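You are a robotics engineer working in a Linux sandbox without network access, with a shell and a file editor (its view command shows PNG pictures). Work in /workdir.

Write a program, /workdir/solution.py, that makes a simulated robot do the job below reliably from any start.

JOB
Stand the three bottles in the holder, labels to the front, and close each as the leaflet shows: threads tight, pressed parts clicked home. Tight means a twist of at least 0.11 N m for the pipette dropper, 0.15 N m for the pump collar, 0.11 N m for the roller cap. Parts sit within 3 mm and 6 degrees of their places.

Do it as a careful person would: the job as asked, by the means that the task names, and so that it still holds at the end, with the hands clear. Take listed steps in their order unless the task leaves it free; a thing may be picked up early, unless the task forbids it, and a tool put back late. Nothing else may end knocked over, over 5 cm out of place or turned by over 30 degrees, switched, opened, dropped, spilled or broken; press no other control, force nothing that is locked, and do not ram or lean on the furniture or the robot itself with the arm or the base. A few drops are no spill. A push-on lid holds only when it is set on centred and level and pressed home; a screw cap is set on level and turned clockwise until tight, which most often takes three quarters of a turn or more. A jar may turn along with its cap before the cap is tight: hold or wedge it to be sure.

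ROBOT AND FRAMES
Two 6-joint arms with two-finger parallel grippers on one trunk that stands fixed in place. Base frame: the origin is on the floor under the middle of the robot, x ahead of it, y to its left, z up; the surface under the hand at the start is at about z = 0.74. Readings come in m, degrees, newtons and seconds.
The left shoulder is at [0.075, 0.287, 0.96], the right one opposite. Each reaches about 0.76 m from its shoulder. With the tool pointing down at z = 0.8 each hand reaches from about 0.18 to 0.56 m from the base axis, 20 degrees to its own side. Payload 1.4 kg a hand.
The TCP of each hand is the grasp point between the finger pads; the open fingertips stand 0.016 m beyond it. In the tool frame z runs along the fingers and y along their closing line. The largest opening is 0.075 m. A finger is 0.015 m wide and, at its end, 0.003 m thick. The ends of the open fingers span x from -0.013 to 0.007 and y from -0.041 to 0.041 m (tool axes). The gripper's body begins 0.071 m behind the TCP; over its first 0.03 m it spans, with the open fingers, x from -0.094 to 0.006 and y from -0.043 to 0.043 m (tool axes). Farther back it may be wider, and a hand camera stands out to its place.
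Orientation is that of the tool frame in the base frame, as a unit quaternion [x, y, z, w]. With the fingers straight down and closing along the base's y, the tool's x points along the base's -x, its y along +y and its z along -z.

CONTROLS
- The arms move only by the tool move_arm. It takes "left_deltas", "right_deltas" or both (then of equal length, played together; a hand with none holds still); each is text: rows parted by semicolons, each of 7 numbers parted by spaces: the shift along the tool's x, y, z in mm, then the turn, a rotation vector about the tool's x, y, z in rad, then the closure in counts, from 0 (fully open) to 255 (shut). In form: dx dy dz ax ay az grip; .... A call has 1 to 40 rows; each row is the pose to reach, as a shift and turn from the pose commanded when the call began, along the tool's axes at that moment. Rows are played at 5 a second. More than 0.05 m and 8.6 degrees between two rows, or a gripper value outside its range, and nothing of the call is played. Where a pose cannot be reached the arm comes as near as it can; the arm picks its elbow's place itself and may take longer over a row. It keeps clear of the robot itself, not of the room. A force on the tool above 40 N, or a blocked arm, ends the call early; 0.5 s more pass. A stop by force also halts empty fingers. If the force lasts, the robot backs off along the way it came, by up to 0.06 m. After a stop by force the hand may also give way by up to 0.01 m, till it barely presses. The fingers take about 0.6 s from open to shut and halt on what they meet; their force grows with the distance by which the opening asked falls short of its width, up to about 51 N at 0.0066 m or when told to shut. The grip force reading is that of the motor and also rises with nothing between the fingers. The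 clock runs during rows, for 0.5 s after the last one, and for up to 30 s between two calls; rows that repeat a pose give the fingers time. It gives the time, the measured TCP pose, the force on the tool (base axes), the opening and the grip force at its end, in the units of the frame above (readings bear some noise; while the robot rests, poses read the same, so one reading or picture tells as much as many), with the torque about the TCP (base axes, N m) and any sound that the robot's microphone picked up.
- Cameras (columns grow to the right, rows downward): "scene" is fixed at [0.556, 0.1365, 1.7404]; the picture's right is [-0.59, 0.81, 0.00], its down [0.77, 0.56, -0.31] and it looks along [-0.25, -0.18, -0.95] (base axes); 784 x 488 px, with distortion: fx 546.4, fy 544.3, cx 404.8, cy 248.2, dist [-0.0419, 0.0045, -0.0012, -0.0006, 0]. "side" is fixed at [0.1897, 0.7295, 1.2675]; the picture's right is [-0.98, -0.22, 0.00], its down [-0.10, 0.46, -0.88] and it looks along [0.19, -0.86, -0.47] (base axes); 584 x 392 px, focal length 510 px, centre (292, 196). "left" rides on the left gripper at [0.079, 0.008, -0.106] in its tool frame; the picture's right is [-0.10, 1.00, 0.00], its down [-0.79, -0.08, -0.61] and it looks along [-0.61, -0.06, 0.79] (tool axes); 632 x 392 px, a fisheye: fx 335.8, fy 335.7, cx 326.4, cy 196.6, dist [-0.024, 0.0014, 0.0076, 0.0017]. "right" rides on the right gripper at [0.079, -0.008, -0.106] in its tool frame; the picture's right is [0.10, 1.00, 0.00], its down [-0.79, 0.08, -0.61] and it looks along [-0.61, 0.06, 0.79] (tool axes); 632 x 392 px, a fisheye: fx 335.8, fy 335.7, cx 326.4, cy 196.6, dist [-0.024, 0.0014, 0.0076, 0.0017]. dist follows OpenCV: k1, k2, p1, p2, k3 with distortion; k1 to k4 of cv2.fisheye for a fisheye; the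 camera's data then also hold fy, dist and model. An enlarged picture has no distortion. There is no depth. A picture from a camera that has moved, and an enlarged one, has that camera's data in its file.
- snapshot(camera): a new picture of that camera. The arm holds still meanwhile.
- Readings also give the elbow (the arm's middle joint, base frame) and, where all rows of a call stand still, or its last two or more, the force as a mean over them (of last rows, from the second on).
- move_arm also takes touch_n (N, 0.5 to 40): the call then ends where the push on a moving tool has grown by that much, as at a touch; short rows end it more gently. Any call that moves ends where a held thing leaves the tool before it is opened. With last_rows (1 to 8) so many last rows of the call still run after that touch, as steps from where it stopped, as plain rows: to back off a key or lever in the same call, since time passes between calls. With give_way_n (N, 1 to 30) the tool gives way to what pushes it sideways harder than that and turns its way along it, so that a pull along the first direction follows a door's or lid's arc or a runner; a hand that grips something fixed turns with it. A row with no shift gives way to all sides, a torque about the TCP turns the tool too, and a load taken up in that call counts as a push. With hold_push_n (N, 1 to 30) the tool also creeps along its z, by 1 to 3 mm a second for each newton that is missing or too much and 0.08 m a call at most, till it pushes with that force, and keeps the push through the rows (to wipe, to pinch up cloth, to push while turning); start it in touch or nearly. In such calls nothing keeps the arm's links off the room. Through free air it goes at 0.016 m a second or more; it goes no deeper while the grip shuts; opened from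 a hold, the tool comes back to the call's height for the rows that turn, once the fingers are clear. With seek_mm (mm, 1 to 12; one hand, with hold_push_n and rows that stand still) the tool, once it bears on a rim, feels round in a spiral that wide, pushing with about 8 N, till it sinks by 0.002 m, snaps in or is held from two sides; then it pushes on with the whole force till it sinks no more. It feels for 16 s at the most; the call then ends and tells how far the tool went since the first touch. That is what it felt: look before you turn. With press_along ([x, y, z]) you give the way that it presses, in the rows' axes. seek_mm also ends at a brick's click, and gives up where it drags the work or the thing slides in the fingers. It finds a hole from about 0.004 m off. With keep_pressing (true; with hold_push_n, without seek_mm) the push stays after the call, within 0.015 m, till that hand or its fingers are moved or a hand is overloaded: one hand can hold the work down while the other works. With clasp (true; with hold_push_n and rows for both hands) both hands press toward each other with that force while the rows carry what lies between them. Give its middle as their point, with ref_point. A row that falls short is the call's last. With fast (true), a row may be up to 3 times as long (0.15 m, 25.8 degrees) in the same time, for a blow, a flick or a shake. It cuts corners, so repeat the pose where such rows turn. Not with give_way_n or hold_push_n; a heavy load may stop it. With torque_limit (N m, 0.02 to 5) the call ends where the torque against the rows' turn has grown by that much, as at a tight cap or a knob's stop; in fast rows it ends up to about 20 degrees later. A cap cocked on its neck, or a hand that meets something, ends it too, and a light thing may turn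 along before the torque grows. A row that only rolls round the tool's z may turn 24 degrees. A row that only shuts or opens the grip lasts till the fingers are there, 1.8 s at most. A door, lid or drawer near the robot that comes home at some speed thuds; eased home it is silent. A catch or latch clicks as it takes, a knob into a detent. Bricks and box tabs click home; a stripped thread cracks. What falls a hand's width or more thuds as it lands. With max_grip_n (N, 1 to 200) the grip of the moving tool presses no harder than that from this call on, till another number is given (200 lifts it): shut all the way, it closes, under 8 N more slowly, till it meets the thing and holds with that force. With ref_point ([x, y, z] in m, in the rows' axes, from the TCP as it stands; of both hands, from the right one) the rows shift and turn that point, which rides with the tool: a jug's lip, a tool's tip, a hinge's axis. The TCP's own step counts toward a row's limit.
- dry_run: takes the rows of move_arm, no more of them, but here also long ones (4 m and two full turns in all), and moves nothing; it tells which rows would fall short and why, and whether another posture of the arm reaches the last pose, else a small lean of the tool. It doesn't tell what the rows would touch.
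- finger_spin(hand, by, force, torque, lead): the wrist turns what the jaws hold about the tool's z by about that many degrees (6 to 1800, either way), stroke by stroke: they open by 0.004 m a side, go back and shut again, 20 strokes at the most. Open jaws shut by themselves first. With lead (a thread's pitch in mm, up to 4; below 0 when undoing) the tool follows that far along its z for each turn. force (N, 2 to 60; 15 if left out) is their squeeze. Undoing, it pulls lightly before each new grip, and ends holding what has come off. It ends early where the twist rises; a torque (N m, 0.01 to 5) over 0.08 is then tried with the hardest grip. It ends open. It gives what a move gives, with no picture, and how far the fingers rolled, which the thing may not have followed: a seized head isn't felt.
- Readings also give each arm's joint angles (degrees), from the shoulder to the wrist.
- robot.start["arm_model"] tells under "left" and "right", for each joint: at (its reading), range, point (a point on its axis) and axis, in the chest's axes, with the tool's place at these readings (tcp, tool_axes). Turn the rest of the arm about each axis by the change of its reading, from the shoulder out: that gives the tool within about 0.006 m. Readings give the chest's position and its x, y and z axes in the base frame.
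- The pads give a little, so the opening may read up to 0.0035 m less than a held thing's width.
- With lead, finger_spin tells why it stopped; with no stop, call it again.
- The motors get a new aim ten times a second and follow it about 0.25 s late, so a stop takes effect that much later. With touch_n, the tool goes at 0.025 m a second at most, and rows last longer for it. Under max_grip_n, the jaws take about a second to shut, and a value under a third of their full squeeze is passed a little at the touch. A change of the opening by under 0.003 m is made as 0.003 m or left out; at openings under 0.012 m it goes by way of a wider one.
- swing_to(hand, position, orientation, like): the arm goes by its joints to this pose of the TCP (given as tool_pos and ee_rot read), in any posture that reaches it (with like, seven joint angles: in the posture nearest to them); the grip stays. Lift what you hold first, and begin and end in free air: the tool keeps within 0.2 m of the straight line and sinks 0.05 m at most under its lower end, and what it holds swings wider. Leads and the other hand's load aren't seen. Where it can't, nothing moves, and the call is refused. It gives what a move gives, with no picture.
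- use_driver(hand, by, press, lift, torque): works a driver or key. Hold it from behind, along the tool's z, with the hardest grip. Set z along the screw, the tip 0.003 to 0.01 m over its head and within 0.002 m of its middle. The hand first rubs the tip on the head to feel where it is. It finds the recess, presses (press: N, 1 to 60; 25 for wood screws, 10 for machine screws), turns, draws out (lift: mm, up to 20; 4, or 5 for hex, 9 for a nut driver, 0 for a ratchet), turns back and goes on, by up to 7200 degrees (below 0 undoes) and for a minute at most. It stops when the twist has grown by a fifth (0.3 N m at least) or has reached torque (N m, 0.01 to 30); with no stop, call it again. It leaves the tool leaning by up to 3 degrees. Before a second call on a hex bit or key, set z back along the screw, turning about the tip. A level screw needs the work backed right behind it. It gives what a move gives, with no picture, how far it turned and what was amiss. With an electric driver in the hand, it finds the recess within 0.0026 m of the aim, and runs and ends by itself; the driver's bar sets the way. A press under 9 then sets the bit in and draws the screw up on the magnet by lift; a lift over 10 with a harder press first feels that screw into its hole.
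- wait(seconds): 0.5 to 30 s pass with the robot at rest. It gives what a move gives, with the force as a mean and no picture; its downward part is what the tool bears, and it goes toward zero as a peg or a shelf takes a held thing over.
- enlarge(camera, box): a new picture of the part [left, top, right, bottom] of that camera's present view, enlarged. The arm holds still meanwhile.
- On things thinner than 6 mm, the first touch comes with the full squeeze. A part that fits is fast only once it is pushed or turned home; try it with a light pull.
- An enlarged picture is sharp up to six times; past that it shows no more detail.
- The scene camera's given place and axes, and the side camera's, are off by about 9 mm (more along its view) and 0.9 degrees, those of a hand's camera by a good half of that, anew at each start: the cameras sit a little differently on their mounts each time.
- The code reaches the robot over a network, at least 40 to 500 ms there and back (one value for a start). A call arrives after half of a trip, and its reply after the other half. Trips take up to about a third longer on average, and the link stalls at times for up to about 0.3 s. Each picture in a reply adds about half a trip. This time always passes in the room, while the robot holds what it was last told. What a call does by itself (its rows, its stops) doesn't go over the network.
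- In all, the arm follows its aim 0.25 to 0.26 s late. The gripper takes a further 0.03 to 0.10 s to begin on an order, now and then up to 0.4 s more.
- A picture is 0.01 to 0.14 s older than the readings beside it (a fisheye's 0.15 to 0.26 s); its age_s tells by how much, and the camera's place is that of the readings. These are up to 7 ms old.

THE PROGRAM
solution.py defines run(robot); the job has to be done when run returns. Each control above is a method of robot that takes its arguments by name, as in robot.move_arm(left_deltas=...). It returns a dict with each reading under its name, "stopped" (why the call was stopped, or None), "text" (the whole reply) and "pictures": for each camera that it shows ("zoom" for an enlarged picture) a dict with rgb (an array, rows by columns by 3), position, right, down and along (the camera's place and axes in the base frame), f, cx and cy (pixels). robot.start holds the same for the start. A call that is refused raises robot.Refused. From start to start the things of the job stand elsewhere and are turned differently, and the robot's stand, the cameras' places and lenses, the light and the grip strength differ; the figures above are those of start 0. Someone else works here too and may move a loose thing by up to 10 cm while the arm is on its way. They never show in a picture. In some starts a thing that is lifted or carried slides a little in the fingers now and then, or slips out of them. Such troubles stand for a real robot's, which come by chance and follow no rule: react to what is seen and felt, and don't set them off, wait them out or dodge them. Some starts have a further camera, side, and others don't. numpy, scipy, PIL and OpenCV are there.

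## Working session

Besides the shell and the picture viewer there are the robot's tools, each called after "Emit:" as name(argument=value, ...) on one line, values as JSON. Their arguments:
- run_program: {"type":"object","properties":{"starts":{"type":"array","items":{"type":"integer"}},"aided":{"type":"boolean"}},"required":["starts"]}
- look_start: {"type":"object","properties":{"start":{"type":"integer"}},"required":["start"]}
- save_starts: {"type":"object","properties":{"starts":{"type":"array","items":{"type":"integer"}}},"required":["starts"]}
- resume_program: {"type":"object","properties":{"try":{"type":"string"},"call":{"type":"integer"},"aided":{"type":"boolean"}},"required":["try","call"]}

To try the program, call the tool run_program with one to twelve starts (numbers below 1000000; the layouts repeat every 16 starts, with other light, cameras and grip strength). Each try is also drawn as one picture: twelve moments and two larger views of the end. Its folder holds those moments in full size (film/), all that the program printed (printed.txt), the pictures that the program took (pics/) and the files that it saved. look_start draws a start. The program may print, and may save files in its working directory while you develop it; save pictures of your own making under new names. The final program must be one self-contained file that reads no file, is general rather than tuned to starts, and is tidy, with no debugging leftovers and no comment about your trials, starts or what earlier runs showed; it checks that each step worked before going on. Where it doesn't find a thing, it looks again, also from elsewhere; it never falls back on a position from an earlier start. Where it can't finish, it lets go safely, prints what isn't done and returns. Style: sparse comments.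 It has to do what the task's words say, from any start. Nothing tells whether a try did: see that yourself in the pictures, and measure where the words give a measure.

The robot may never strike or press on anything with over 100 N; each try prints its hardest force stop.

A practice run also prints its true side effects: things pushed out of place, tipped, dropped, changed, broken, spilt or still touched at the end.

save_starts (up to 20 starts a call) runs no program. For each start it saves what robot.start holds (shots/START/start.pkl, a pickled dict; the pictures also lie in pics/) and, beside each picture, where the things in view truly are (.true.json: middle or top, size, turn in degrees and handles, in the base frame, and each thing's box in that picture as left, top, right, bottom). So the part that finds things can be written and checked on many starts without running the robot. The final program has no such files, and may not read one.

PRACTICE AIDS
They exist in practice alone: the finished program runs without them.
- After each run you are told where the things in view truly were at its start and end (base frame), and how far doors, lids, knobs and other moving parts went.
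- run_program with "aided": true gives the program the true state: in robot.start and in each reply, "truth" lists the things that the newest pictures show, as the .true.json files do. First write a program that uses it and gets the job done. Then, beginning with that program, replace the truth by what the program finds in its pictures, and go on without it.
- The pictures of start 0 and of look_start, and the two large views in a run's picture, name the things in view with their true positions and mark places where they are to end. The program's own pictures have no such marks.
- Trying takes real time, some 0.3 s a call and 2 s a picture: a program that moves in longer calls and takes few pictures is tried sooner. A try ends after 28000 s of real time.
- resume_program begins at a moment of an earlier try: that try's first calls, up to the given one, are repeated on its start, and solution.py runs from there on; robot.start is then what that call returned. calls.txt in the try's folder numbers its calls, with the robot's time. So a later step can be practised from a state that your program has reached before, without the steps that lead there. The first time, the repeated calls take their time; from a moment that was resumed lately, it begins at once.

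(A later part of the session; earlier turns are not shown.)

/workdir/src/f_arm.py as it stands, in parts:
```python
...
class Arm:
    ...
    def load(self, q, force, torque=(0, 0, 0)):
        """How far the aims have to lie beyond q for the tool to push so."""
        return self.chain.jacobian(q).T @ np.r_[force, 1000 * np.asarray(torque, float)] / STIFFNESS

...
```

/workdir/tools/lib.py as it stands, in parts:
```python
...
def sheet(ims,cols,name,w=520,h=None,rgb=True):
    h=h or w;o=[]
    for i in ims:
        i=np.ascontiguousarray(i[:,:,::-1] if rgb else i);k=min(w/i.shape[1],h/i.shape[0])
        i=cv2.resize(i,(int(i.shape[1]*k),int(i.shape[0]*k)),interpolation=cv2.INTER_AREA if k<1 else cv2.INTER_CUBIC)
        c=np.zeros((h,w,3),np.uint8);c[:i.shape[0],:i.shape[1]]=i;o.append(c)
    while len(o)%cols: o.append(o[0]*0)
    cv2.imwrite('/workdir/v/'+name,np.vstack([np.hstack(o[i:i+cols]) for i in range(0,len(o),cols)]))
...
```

```bash
cd /workdir && grep -v "fit holder\|fit green\| pic " runs/014_start13/log.txt | cut -c1-200; cat runs/014_start13/printed.txt
```

```text
[0] ===== screw collar t=0 real 0
[0] STROKES collar 2.367 right [  8. 150. 150.]
[2]   fit collar ok sup 0.71 n 339 surprise 2.1 [ 3.15  1.4  -0.71  0.14 -0.5  -0.03] size 1.87%
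[2]  close in [ 4.95 -5.31 21.64] 22.235
[4]   settle True [ 0.06  0.26  0.15  0.27  0.01 -0.  ]
[5]   fit collar ok sup 0.71 n 520 surprise 0.7 [ 0.01  0.09  0.65  0.03  0.04 -0.01] size 2.14%
[5]  close in [-2.63 -2.13 -3.1 ] -3.368
[6]   settle True [ 0.1   0.02  0.16  0.02 -0.06 -0.13]
[7]   fit collar ok sup 0.73 n 514 surprise 1.0 [ 0.99 -0.06 -0.15  0.01 -0.16 -0.04] size 2.15%
[7]  close in [-0.89 -1.06 -0.45] -0.556
[9]   turn -149 dz -1.3 [5.5 5.4 1.3] [ 0.16 -0.01  0.08] 25.700 <collar [419 -58 824 839] y167 t0>
[11]  back [ 0.11 -0.11  0.3   0.22 -0.19 -1.51]
[12]   fit collar ok sup 0.71 n 385 surprise 0.6 [ 0.02  0.07  0.32 -0.11 -0.24  0.  ] size 2.15%
[12]  height [-0.2   0.02 71.57] <collar [419 -58 824 839] y167 t0>
[12]  close in [-2.33 -3.2  -0.84] -1.072
[14]   turn -149 dz -1.2 [6.4 4.7 2. ] [ 0.12 -0.06  0.1 ] 25.700 <collar [419 -57 823 838] y21 t1>
[16]  back [-0.08  0.07 -0.36  0.48  0.07 -0.43]
[17]   fit collar ok sup 0.72 n 359 surprise 1.4 [ 0.46  0.07 -0.17  0.11 -0.41  0.  ] size 2.19%
[17]  height [ 0.16  0.07 69.97] <collar [419 -58 823 838] y19 t0>
[17]  close in [-1.98 -0.04  0.85] 0.600
[19]   turn -150 dz -1.6 [6.7 4.  1.8] [ 0.16 -0.07  0.06] 25.700 <collar [419 -58 822 836] y-128 t0>
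[21]  back [ 0.04 -0.14  0.25  0.01 -0.01 -0.14]
[22]   fit collar ok sup 0.73 n 357 surprise 1.3 [-0.32 -0.14  0.53 -0.08  0.23  0.  ] size 2.24%
[22]  height [-0.15 -0.03 69.24] <collar [419 -58 822 836] y-129 t0>
[22]  close in [-1.98 -0.55 -0.85] -1.085
[24]   turn -149 dz -0.9 [7.6 4.  1.8] [0.06 0.02 0.11] 25.700 <collar [419 -58 821 835] y82 t0>
[26]  back [-0.1   0.01  0.14 -0.15  0.07  0.11]
[27]   fit collar ok sup 0.72 n 360 surprise 2.0 [ 0.83 -0.12  0.39  0.14 -0.02 -0.01] size 2.23%
[27]  height [ 0.48 -0.2  68.11] <collar [419 -58 821 835] y81 t0>
[27]  close in [-2.56  0.66 -0.31] -0.633
[29]   turn -147 dz -1.7 [7.7 5.7 0.6] [-0.03  0.09  0.4 ] 25.400 <collar [419 -58 819 834] y-53 t0>
[32]   fit collar ok sup 0.74 n 351 surprise 6.2 [-1.07  0.13 -2.19  0.09  0.12  0.04] size 2.27%
[32]  left collar [-0.46  0.25 66.7 ] [-0.19 -0.13 -9.78] <collar [419 -58 819 834] y-53 t0>
[32] ===== button t=736 real 165
[32] PLAN button 0.230 right lean 15.000 spin 60.000 turn 0.000
[34]   fit button ok sup 0.86 n 270 surprise 2.5 [ 0.11 -3.31  3.23  0.19 -0.33 -0.07] size 0.00%
[34]  close in [ 3.65  2.7  23.15] 23.341
[36]   settle True [-0.17 -0.48 -0.05  0.12  0.12  0.1 ]
[37]   fit button ok sup 0.76 n 421 surprise 2.0 [-0.56 -1.39  0.94 -0.05 -0.16  0.03] size 1.96%
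[37]  close in [ 3.2  -0.73  1.09] 1.930
[38]   settle True [-0.13 -0.04 -0.19 -0.06  0.07  0.01]
[39]   fit button ok sup 0.74 n 419 surprise 0.9 [ 0.35 -0.26  0.37  0.   -0.15 -0.02] size 2.41%
[39]  close in [ 2.13 -1.2   0.23] 0.802
[40]  gripped 13.400
[42]   fit button ok sup 0.67 n 358 surprise 0.4 [-0.18 -0.32  0.05 -0.19 -0.23  0.  ] size 2.53%
[42] ===== held button t=756 real 203
[46]   fit button ok sup 0.66 n 282 surprise 0.8 [ 0.06  0.01 -0.11 -0.04 -0.   -0.  ] size 2.55%
[46]  line up [-2.17 -1.15 -0.  ] gap 9.679 tilt [ 0.78 -0.24  0.44] <button [420 -57 857 871] y-33 t1> <green  [419 -58 754 828] y-36 t0>
[47]   settle False [ 0.14  0.05 -0.04  0.11 -0.02 -0.08]
[48]   fit button ok sup 0.65 n 278 surprise 0.2 [ 0.02  0.   -0.02 -0.02 -0.01 -0.  ] size 2.60%
[48]  line up [0.05 0.78 0.  ] gap 9.922 tilt [ 1.3  -0.54  0.9 ] <button [422 -56 857 871] y-33 t1> <green  [419 -58 754 828] y-36 t0>
[49]   settle False [ 0.01 -0.01 -0.03  0.17  0.1  -0.04]
[50]   fit button ok sup 0.66 n 281 surprise 0.3 [ 0.02 -0.   -0.04 -0.   -0.   -0.  ] size 2.61%
[50]  line up [-0.53 -0.01  0.  ] gap 9.851 tilt [ 1.17 -0.47  1.15] <button [421 -56 857 871] y-33 t1> <green  [419 -58 754 828] y-36 t0>
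[51]   settle False [ 0.01  0.08 -0.12 -0.08  0.05 -0.06]
[52]   fit button ok sup 0.65 n 277 surprise 0.5 [ 0.03 -0.01 -0.05 -0.01  0.   -0.  ] size 2.63%
[52]  line up [ 1.13  0.9  -0.  ] gap 9.959 tilt [ 1.51 -0.58  0.99] <button [422 -56 857 872] y-33 t1> <green  [419 -58 754 828] y-36 t0>
[53]   settle False [-0.01 -0.02 -0.06  0.03 -0.01 -0.03]
[54]   fit button ok sup 0.65 n 277 surprise 0.1 [ 0.01  0.   -0.   -0.01 -0.01 -0.  ] size 2.66%
[54]  line up [-0.11 -0.38 -0.  ] gap 9.763 tilt [ 1.13 -0.49  1.11] <button [422 -57 857 872] y-33 t1> <green  [419 -58 754 828] y-36 t0>
[55]  swung in [-0.64 -1.01  2.9 ] entry 7.300 [-5.4 -3.1  2.6] lag [-0.05  1.86 -0.24  0.35 -0.12  0.03]
[56]   fit button ok sup 0.68 n 278 surprise 0.4 [-0.02  0.   -0.01  0.01  0.05 -0.  ] size 2.66%
[56]  seen [-0.08 -0.88  3.69] <button [419 -59 844 858] y-33 t1> <green  [419 -58 754 828] y-36 t0>
[56] ===== in button t=782 real 268
[58]  press 12 [ 3.6  2.1 14.5] [-0.58  0.46  2.19] False
[59]  press 17 [ 0.4  1.1 16.5] [-1.18  0.58  1.12] False
[60]   TEXT ['heard: snap']
[60]  press 22 [-1.8 -1.4 19.7] [-1.78  0.39 -0.77] True
[61]  down [0.27 0.26 2.89] [-2.1 -0.3  1.8] <button [420 -58 843 857] y-33 t0> <green  [419 -58 754 828] y-36 t0>
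[64]   fit button ok sup 0.75 n 311 surprise 0.8 [-0.28 -0.53  0.12  0.4  -0.22 -0.  ] size 2.67%
[64]  left button [-0.05 -0.19 90.65] [ 0.2  -0.16  1.24] <button [419 -58 843 857] y-33 t0>
[64]  true <button [419 -58 843 857] y-33 t0> <green  [419 -58 754 828] y-36 t0>
[64] ===== cover t=791 real 300
[64] PLAN cover 0.346 left lean 22.000 spin 80.000 turn 270.000
[67]   fit cover ok sup 0.69 n 243 surprise 1.5 [ 1.46  1.66 -2.    0.18  0.09 -0.04] size 0.00%
[67]  close in [11.63 -0.78 28.42] 30.706
[69]   settle True [ 0.03 -0.32  0.09 -0.83  0.16  0.01]
[70]   fit cover ok sup 0.67 n 388 surprise 1.4 [-0.42 -2.    0.2  -0.33  0.01 -0.  ] size -1.04%
[70]  close in [ 6.55 -0.21 -0.31] 2.330
[71]   settle True [-0.   -0.28 -0.13  0.09  0.12 -0.04]
[72]   fit cover ok sup 0.67 n 388 surprise 0.5 [-0.07 -0.42 -0.05 -0.11 -0.01  0.  ] size -0.93%
[72]  close in [ 2.34 -0.14  1.27] 2.072
[73]   settle True [-0.01 -0.09  0.16 -0.21 -0.06  0.  ]
[74]   fit cover ok sup 0.68 n 391 surprise 0.4 [-0.03 -0.5  -0.11 -0.11  0.01 -0.01] size -0.91%
[74]  close in [ 0.41  0.4  -0.05] 0.106
[75]  gripped 32.200
[77]   fit cover ok sup 0.67 n 363 surprise 2.7 [-0.22 -0.98  1.26  0.62 -0.12 -0.  ] size -0.91%
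[77] ===== held cover t=823 real 348
[81]   fit cover ok sup 0.75 n 214 surprise 1.7 [-0.2  -0.13  0.17  0.06  0.1  -0.  ] size -1.11%
[81]  line up [-2.19 -1.67  0.  ] gap 30.902 tilt [ 3.59 -0.59 -0.04] <cover [423 -66 861 910] y-125 t3> <green  [419 -58 754 828] y-36 t0>
[82]   settle False [-0.1   0.02  0.04 -0.37 -0.14 -0.04]
[83]   fit cover ok sup 0.72 n 201 surprise 1.0 [-0.11 -0.04  0.09  0.02  0.02 -0.  ] size -1.09%
[83]  line up [ 2.44 -3.48 -0.  ] gap 31.891 tilt [ 4.57 -0.09  0.55] <cover [426 -67 862 911] y-125 t4> <green  [419 -58 754 828] y-36 t0>
[84]   settle False [-0.03 -0.08  0.14 -0.51 -0.11 -0.02]
[85]   fit cover ok sup 0.73 n 200 surprise 0.7 [-0.07 -0.04  0.07  0.03  0.   -0.  ] size -1.03%
[85]  line up [ 2.01 -2.03  0.  ] gap 31.895 tilt [4.35 0.16 0.75] <cover [426 -65 862 911] y-125 t4> <green  [419 -58 754 828] y-36 t0>
[86]   settle False [ 0.08 -0.06  0.12 -0.15  0.11 -0.01]
[87]   fit cover ok sup 0.73 n 212 surprise 0.4 [-0.05 -0.    0.01  0.    0.01 -0.  ] size -1.00%
[87]  line up [ 1.44  0.05 -0.  ] gap 31.657 tilt [3.98 0.42 0.92] <cover [425 -63 862 911] y-124 t3> <green  [419 -58 754 828] y-36 t0>
[88]   settle False [ 0.   -0.13  0.22 -0.18  0.23 -0.06]
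[89]   fit cover ok sup 0.73 n 210 surprise 0.3 [-0.03  0.   -0.    0.01  0.02 -0.  ] size -0.98%
[89]  line up [1.44 0.16 0.  ] gap 31.959 tilt [3.98 0.49 0.95] <cover [425 -63 862 911] y-124 t3> <green  [419 -58 754 828] y-36 t0>
[90]  swung in [ 1.02  1.23 18.53] entry 16.700 [-7.3  8.9  2. ] lag [-0.02  2.23 -0.43 -0.36 -0.    0.03]
[91]   fit cover ok sup 0.67 n 298 surprise 2.0 [-0.03 -0.11 -0.06 -0.2  -0.   -0.  ] size -0.97%
[91]  seen [ 1.78  0.43 19.58] <cover [422 -60 833 881] y-124 t1> <green  [419 -58 754 828] y-36 t0>
[91]  resting [ 3.56  0.09 17.48] size 0.14%
[93]   fit cover ok sup 0.76 n 201 surprise 1.7 [ 0.01 -0.15 -0.02 -0.14  0.05  0.  ] size 0.14%
[93]  line up [-0.08 -1.79 -0.  ] gap 31.750 tilt [ 3.57 -0.64 -0.19] <cover [423 -64 863 912] y-126 t3> <green  [419 -58 754 828] y-36 t0>
[94]   settle False [-0.13 -0.06  0.17  0.16 -0.18  0.05]
[95]   fit cover ok sup 0.77 n 214 surprise 1.6 [-0.   -0.12 -0.01 -0.15  0.01  0.  ] size 0.14%
[95]  line up [-1.42 -0.59  0.  ] gap 31.405 tilt [ 3.16 -0.31 -0.21] <cover [422 -63 863 912] y-126 t2> <green  [419 -58 754 828] y-36 t0>
[96]   settle False [ 0.02 -0.08  0.17  0.16 -0.06  0.01]
[97]   fit cover ok sup 0.76 n 214 surprise 1.4 [-0.01 -0.09  0.03 -0.14  0.01  0.  ] size 0.16%
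[97]  line up [-0.27  0.62  0.  ] gap 31.688 tilt [ 3.18  0.1  -0.08] <cover [423 -62 863 912] y-125 t2> <green  [419 -58 754 828] y-36 t0>
[98]   settle False [ 0.01 -0.1   0.16  0.06  0.1  -0.  ]
[99]   fit cover ok sup 0.76 n 211 surprise 1.3 [ 0.02 -0.09 -0.   -0.12 -0.    0.  ] size 0.19%
[99]  line up [0.34 0.54 0.  ] gap 32.242 tilt [ 3.28  0.17 -0.05] <cover [423 -62 864 912] y-125 t2> <green  [419 -58 754 828] y-36 t0>
[100]   settle False [ 0.03 -0.09  0.11  0.11  0.25 -0.03]
[101]   fit cover ok sup 0.75 n 209 surprise 1.3 [ 0.01 -0.08 -0.03 -0.12  0.01  0.  ] size 0.21%
[101]  line up [0.62 0.64 0.  ] gap 32.593 tilt [ 3.27  0.22 -0.05] <cover [424 -62 864 913] y-125 t3> <green  [419 -58 754 828] y-36 t0>
[102]  swung in [-1.45  1.18 11.67] entry 16.700 [-5.3  4.5  0.6] lag [ 0.01  1.36 -0.31 -0.38  0.    0.01]
[103]   fit cover ok sup 0.70 n 298 surprise 1.6 [-0.02 -0.05 -0.08 -0.15  0.    0.  ] size 0.23%
[103]  seen [-0.44  0.43 12.63] <cover [419 -58 828 876] y-125 t2> <green  [419 -58 754 828] y-36 t0>
[103] ===== in cover t=872 real 475
[105]  press 12 [-0.1 -0.3  8.9] [-1.12  0.9  -0.22] False
[106]  press 17 [ 1.1 -0.8 14.1] [-1.8   1.19 -1.44] False
[107]   TEXT ['heard: snap']
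[107]  press 22 [ 1.4 -1.  11.2] [ -6.54   6.54 -24.21] True
[108]  down [ -8.54   2.39 -22.19] [-1.4  0.4 -6. ] <cover [419 -58 819 866] y-123 t0> <green  [420 -58 757 831] y-34 t0>
[111]   fit cover NO sup 0.38 n 229 surprise 6.0 [ 1.82 -4.41 -6.9   0.84  0.13 -0.13] size 0.23%
[111]  left cover [-8.66  2.23 39.15] [ -1.83   3.51 -90.61] <cover [420 -58 816 863] y-123 t0>
[111]  true <cover [420 -58 816 863] y-123 t0> <green  [420 -58 754 828] y-34 t0>
[111] ===== end t=882 real 515
```

```bash
cd /workdir
cat exp/planchk.py; python3 - <<'E'
import json,glob,pickle,numpy as np
for s in range(16):
    t=json.load(open(glob.glob('/workdir/shots/%d/pics/*scene*.true.json'%s)[0]))
    t=t if isinstance(t,list) else t.get('things',t)
    d={x['name']:x for x in t};f=lambda n:'%s y%d'%(np.round(np.array(d[n]['centre'])*1000).astype(int),d[n]['yaw'])
    print(s,'holder',f('capping holder'),'dropper',f('pipette dropper'),d['pipette dropper']['tilt'],'tray',f('closure tray'),'btray',f('show bottle tray'),len(glob.glob('/workdir/shots/%d/pics/*.png'%s)))
st=pickle.load(open('/workdir/shots/0/start.pkl','rb'));print(st['arm_model']['right']['range'])
E
```

```text
import sys; sys.path.insert(0,'/workdir')
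from tools.lib import *
src('a','b','c','d','e','f','g',g=globals())
import json,time
NAMES={'capping holder':'holder','dropper show bottle':'brown bottle','spray show bottle':'green bottle','roller show bottle':'blue bottle','spray pump':'pump','neck wiper':'wiper','pipette dropper':'dropper','pump collar':'collar','spray button':'button','spray cover':'cover','roller ball':'ball','roller cap':'cap','closure tray':'rack'}
def truepose(t):
    n=NAMES[t['name']];c=np.array(t['centre'])*1000;R=rot_z(t['yaw']*DEG)
    if n=='holder': return pose([*c[:2],740],R)@pose([0,2,0])
    if n=='rack': return pose([*c[:2],744],R)@pose([0,72,0])
    if n=='dropper' and t['tilt']>30: return pose(c,rot_z((t['yaw']-90)*DEG)@rot([0,t['tilt']*DEG,0]))@pose([0,0,-49.5])
    return pose([*c[:2],808 if n=='pump' else 744],R)
class FC:
    def __init__(s,st):
        S=pickle.load(open(f'/workdir/shots/{st}/start.pkl','rb'));s.belief=Belief();s.arms=[Arm(s,k,S) for k in('left','right')]
        s.things={n:Thing(s.belief,n) for n in SHAPES};s.tr={}
        for f in glob.glob(f'/workdir/shots/{st}/pics/*.true.json'):
            j=json.load(open(f))
            for t in (j if isinstance(j,list) else j['things']):
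                s.tr[t['name']]=t
                if t['name'] in NAMES: th=s.things[NAMES[t['name']]];th.local=truepose(t);th.known=True
if __name__=='__main__':
  for st in range(9,16):
    C=FC(st);th=C.things;t0=time.time();o=[]
    miss=[n for n in th if not th[n].known]
    for n,x,r in(('green bottle',0,10),('brown bottle',-65,9),('blue bottle',65,8)):
        b=th[n];hold=Hold(66,2*r,30);room=Room(th.values(),[b]);seat=th['holder'].pose()@pose([x,0,12.9])
        if not b.known or 'show bottle tray' not in C.tr: continue
        tab=lambda T,l:np.array([[spin_costs(a,room,T,hold,L,l)+lean_cost(L)/2 for L in LEANS] for a in C.arms])
        S=tab(b.pose(),15);D=tab(seat,35);c=S+D;i=np.unravel_index(c.argmin(),c.shape)
        tray=truepose(dict(C.tr['show bottle tray'],name='roller cap'));best=[]
        for sp in([42,0],[55,-25]):
            M=tab(pose(apply(tray,[*sp,0])),15)
            leg=lambda X:np.array([(X+np.roll(M,-k,2)).min() for k in range(36)])
            best.append((leg(S)+leg(D)).min())
        o.append('%s %s L%d %.1f / %.1f %.1f'%(n[:5],'LR'[i[0]],LEANS[i[1]]/DEG,c.min(),*best));b.local=seat
    print(st,o,miss,'%.1f'%(time.time()-t0))
0 holder [ 390 -100  758] y-134 dropper [ 362 -264  756] y-162 85 tray [ 370 -320  774] y-90 btray [403 207 745] y-86 4
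1 holder [476 -91 758] y113 dropper [ 390 -470  752] y108 90 tray [ 420 -320  774] y-90 btray [449 166 745] y-116 4
2 holder [ 391 -190  758] y-172 dropper [ 320 -430  757] y35 90 tray [ 412 -372  774] y-92 btray [465  94 745] y-86 4
3 holder [493 -75 758] y-154 dropper [ 605 -280  754] y151 93 tray [ 532 -373  774] y-88 btray [543 119 745] y-88 4
4 holder [ 544 -163  758] y-22 dropper [ 487 -451  757] y82 90 tray [ 527 -372  774] y-85 btray [559  93 745] y-126 4
5 holder [ 441 -154  758] y21 dropper [ 337 -380  756] y74 84 tray [ 419 -350  774] y-88 btray [454 130 745] y-76 4
6 holder [ 426 -129  758] y-63 dropper [ 379 -333  756] y-56 90 tray [ 420 -370  774] y-90 btray [448 146 745] y-79 4
7 holder [ 461 -114  758] y-36 dropper [ 345 -366  756] y34 90 tray [ 414 -343  774] y-91 btray [470  88 745] y-92 4
8 holder [392   3 758] y-97 dropper [ 483 -184  764] y162 90 tray [ 410 -258  774] y-91 btray [432 245 745] y-105 4Traceback (most recent call last):
  File "<stdin>", line 6, in <module>
  File "<stdin>", line 5, in <lambda>
KeyError: 'show bottle tray'
```

```bash
cd /workdir && python3 - <<'E'
import sys; sys.path.insert(0,'/workdir')
from tools.lib import *
ims=[cv2.imread(glob.glob('shots/%d/pics/*scene.png'%s)[0])[:,:,::-1] for s in (0,1,3,4,8,11)]
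sheet(ims,2,'a.jpg',784,488)
E
```

```text
(no output)
```

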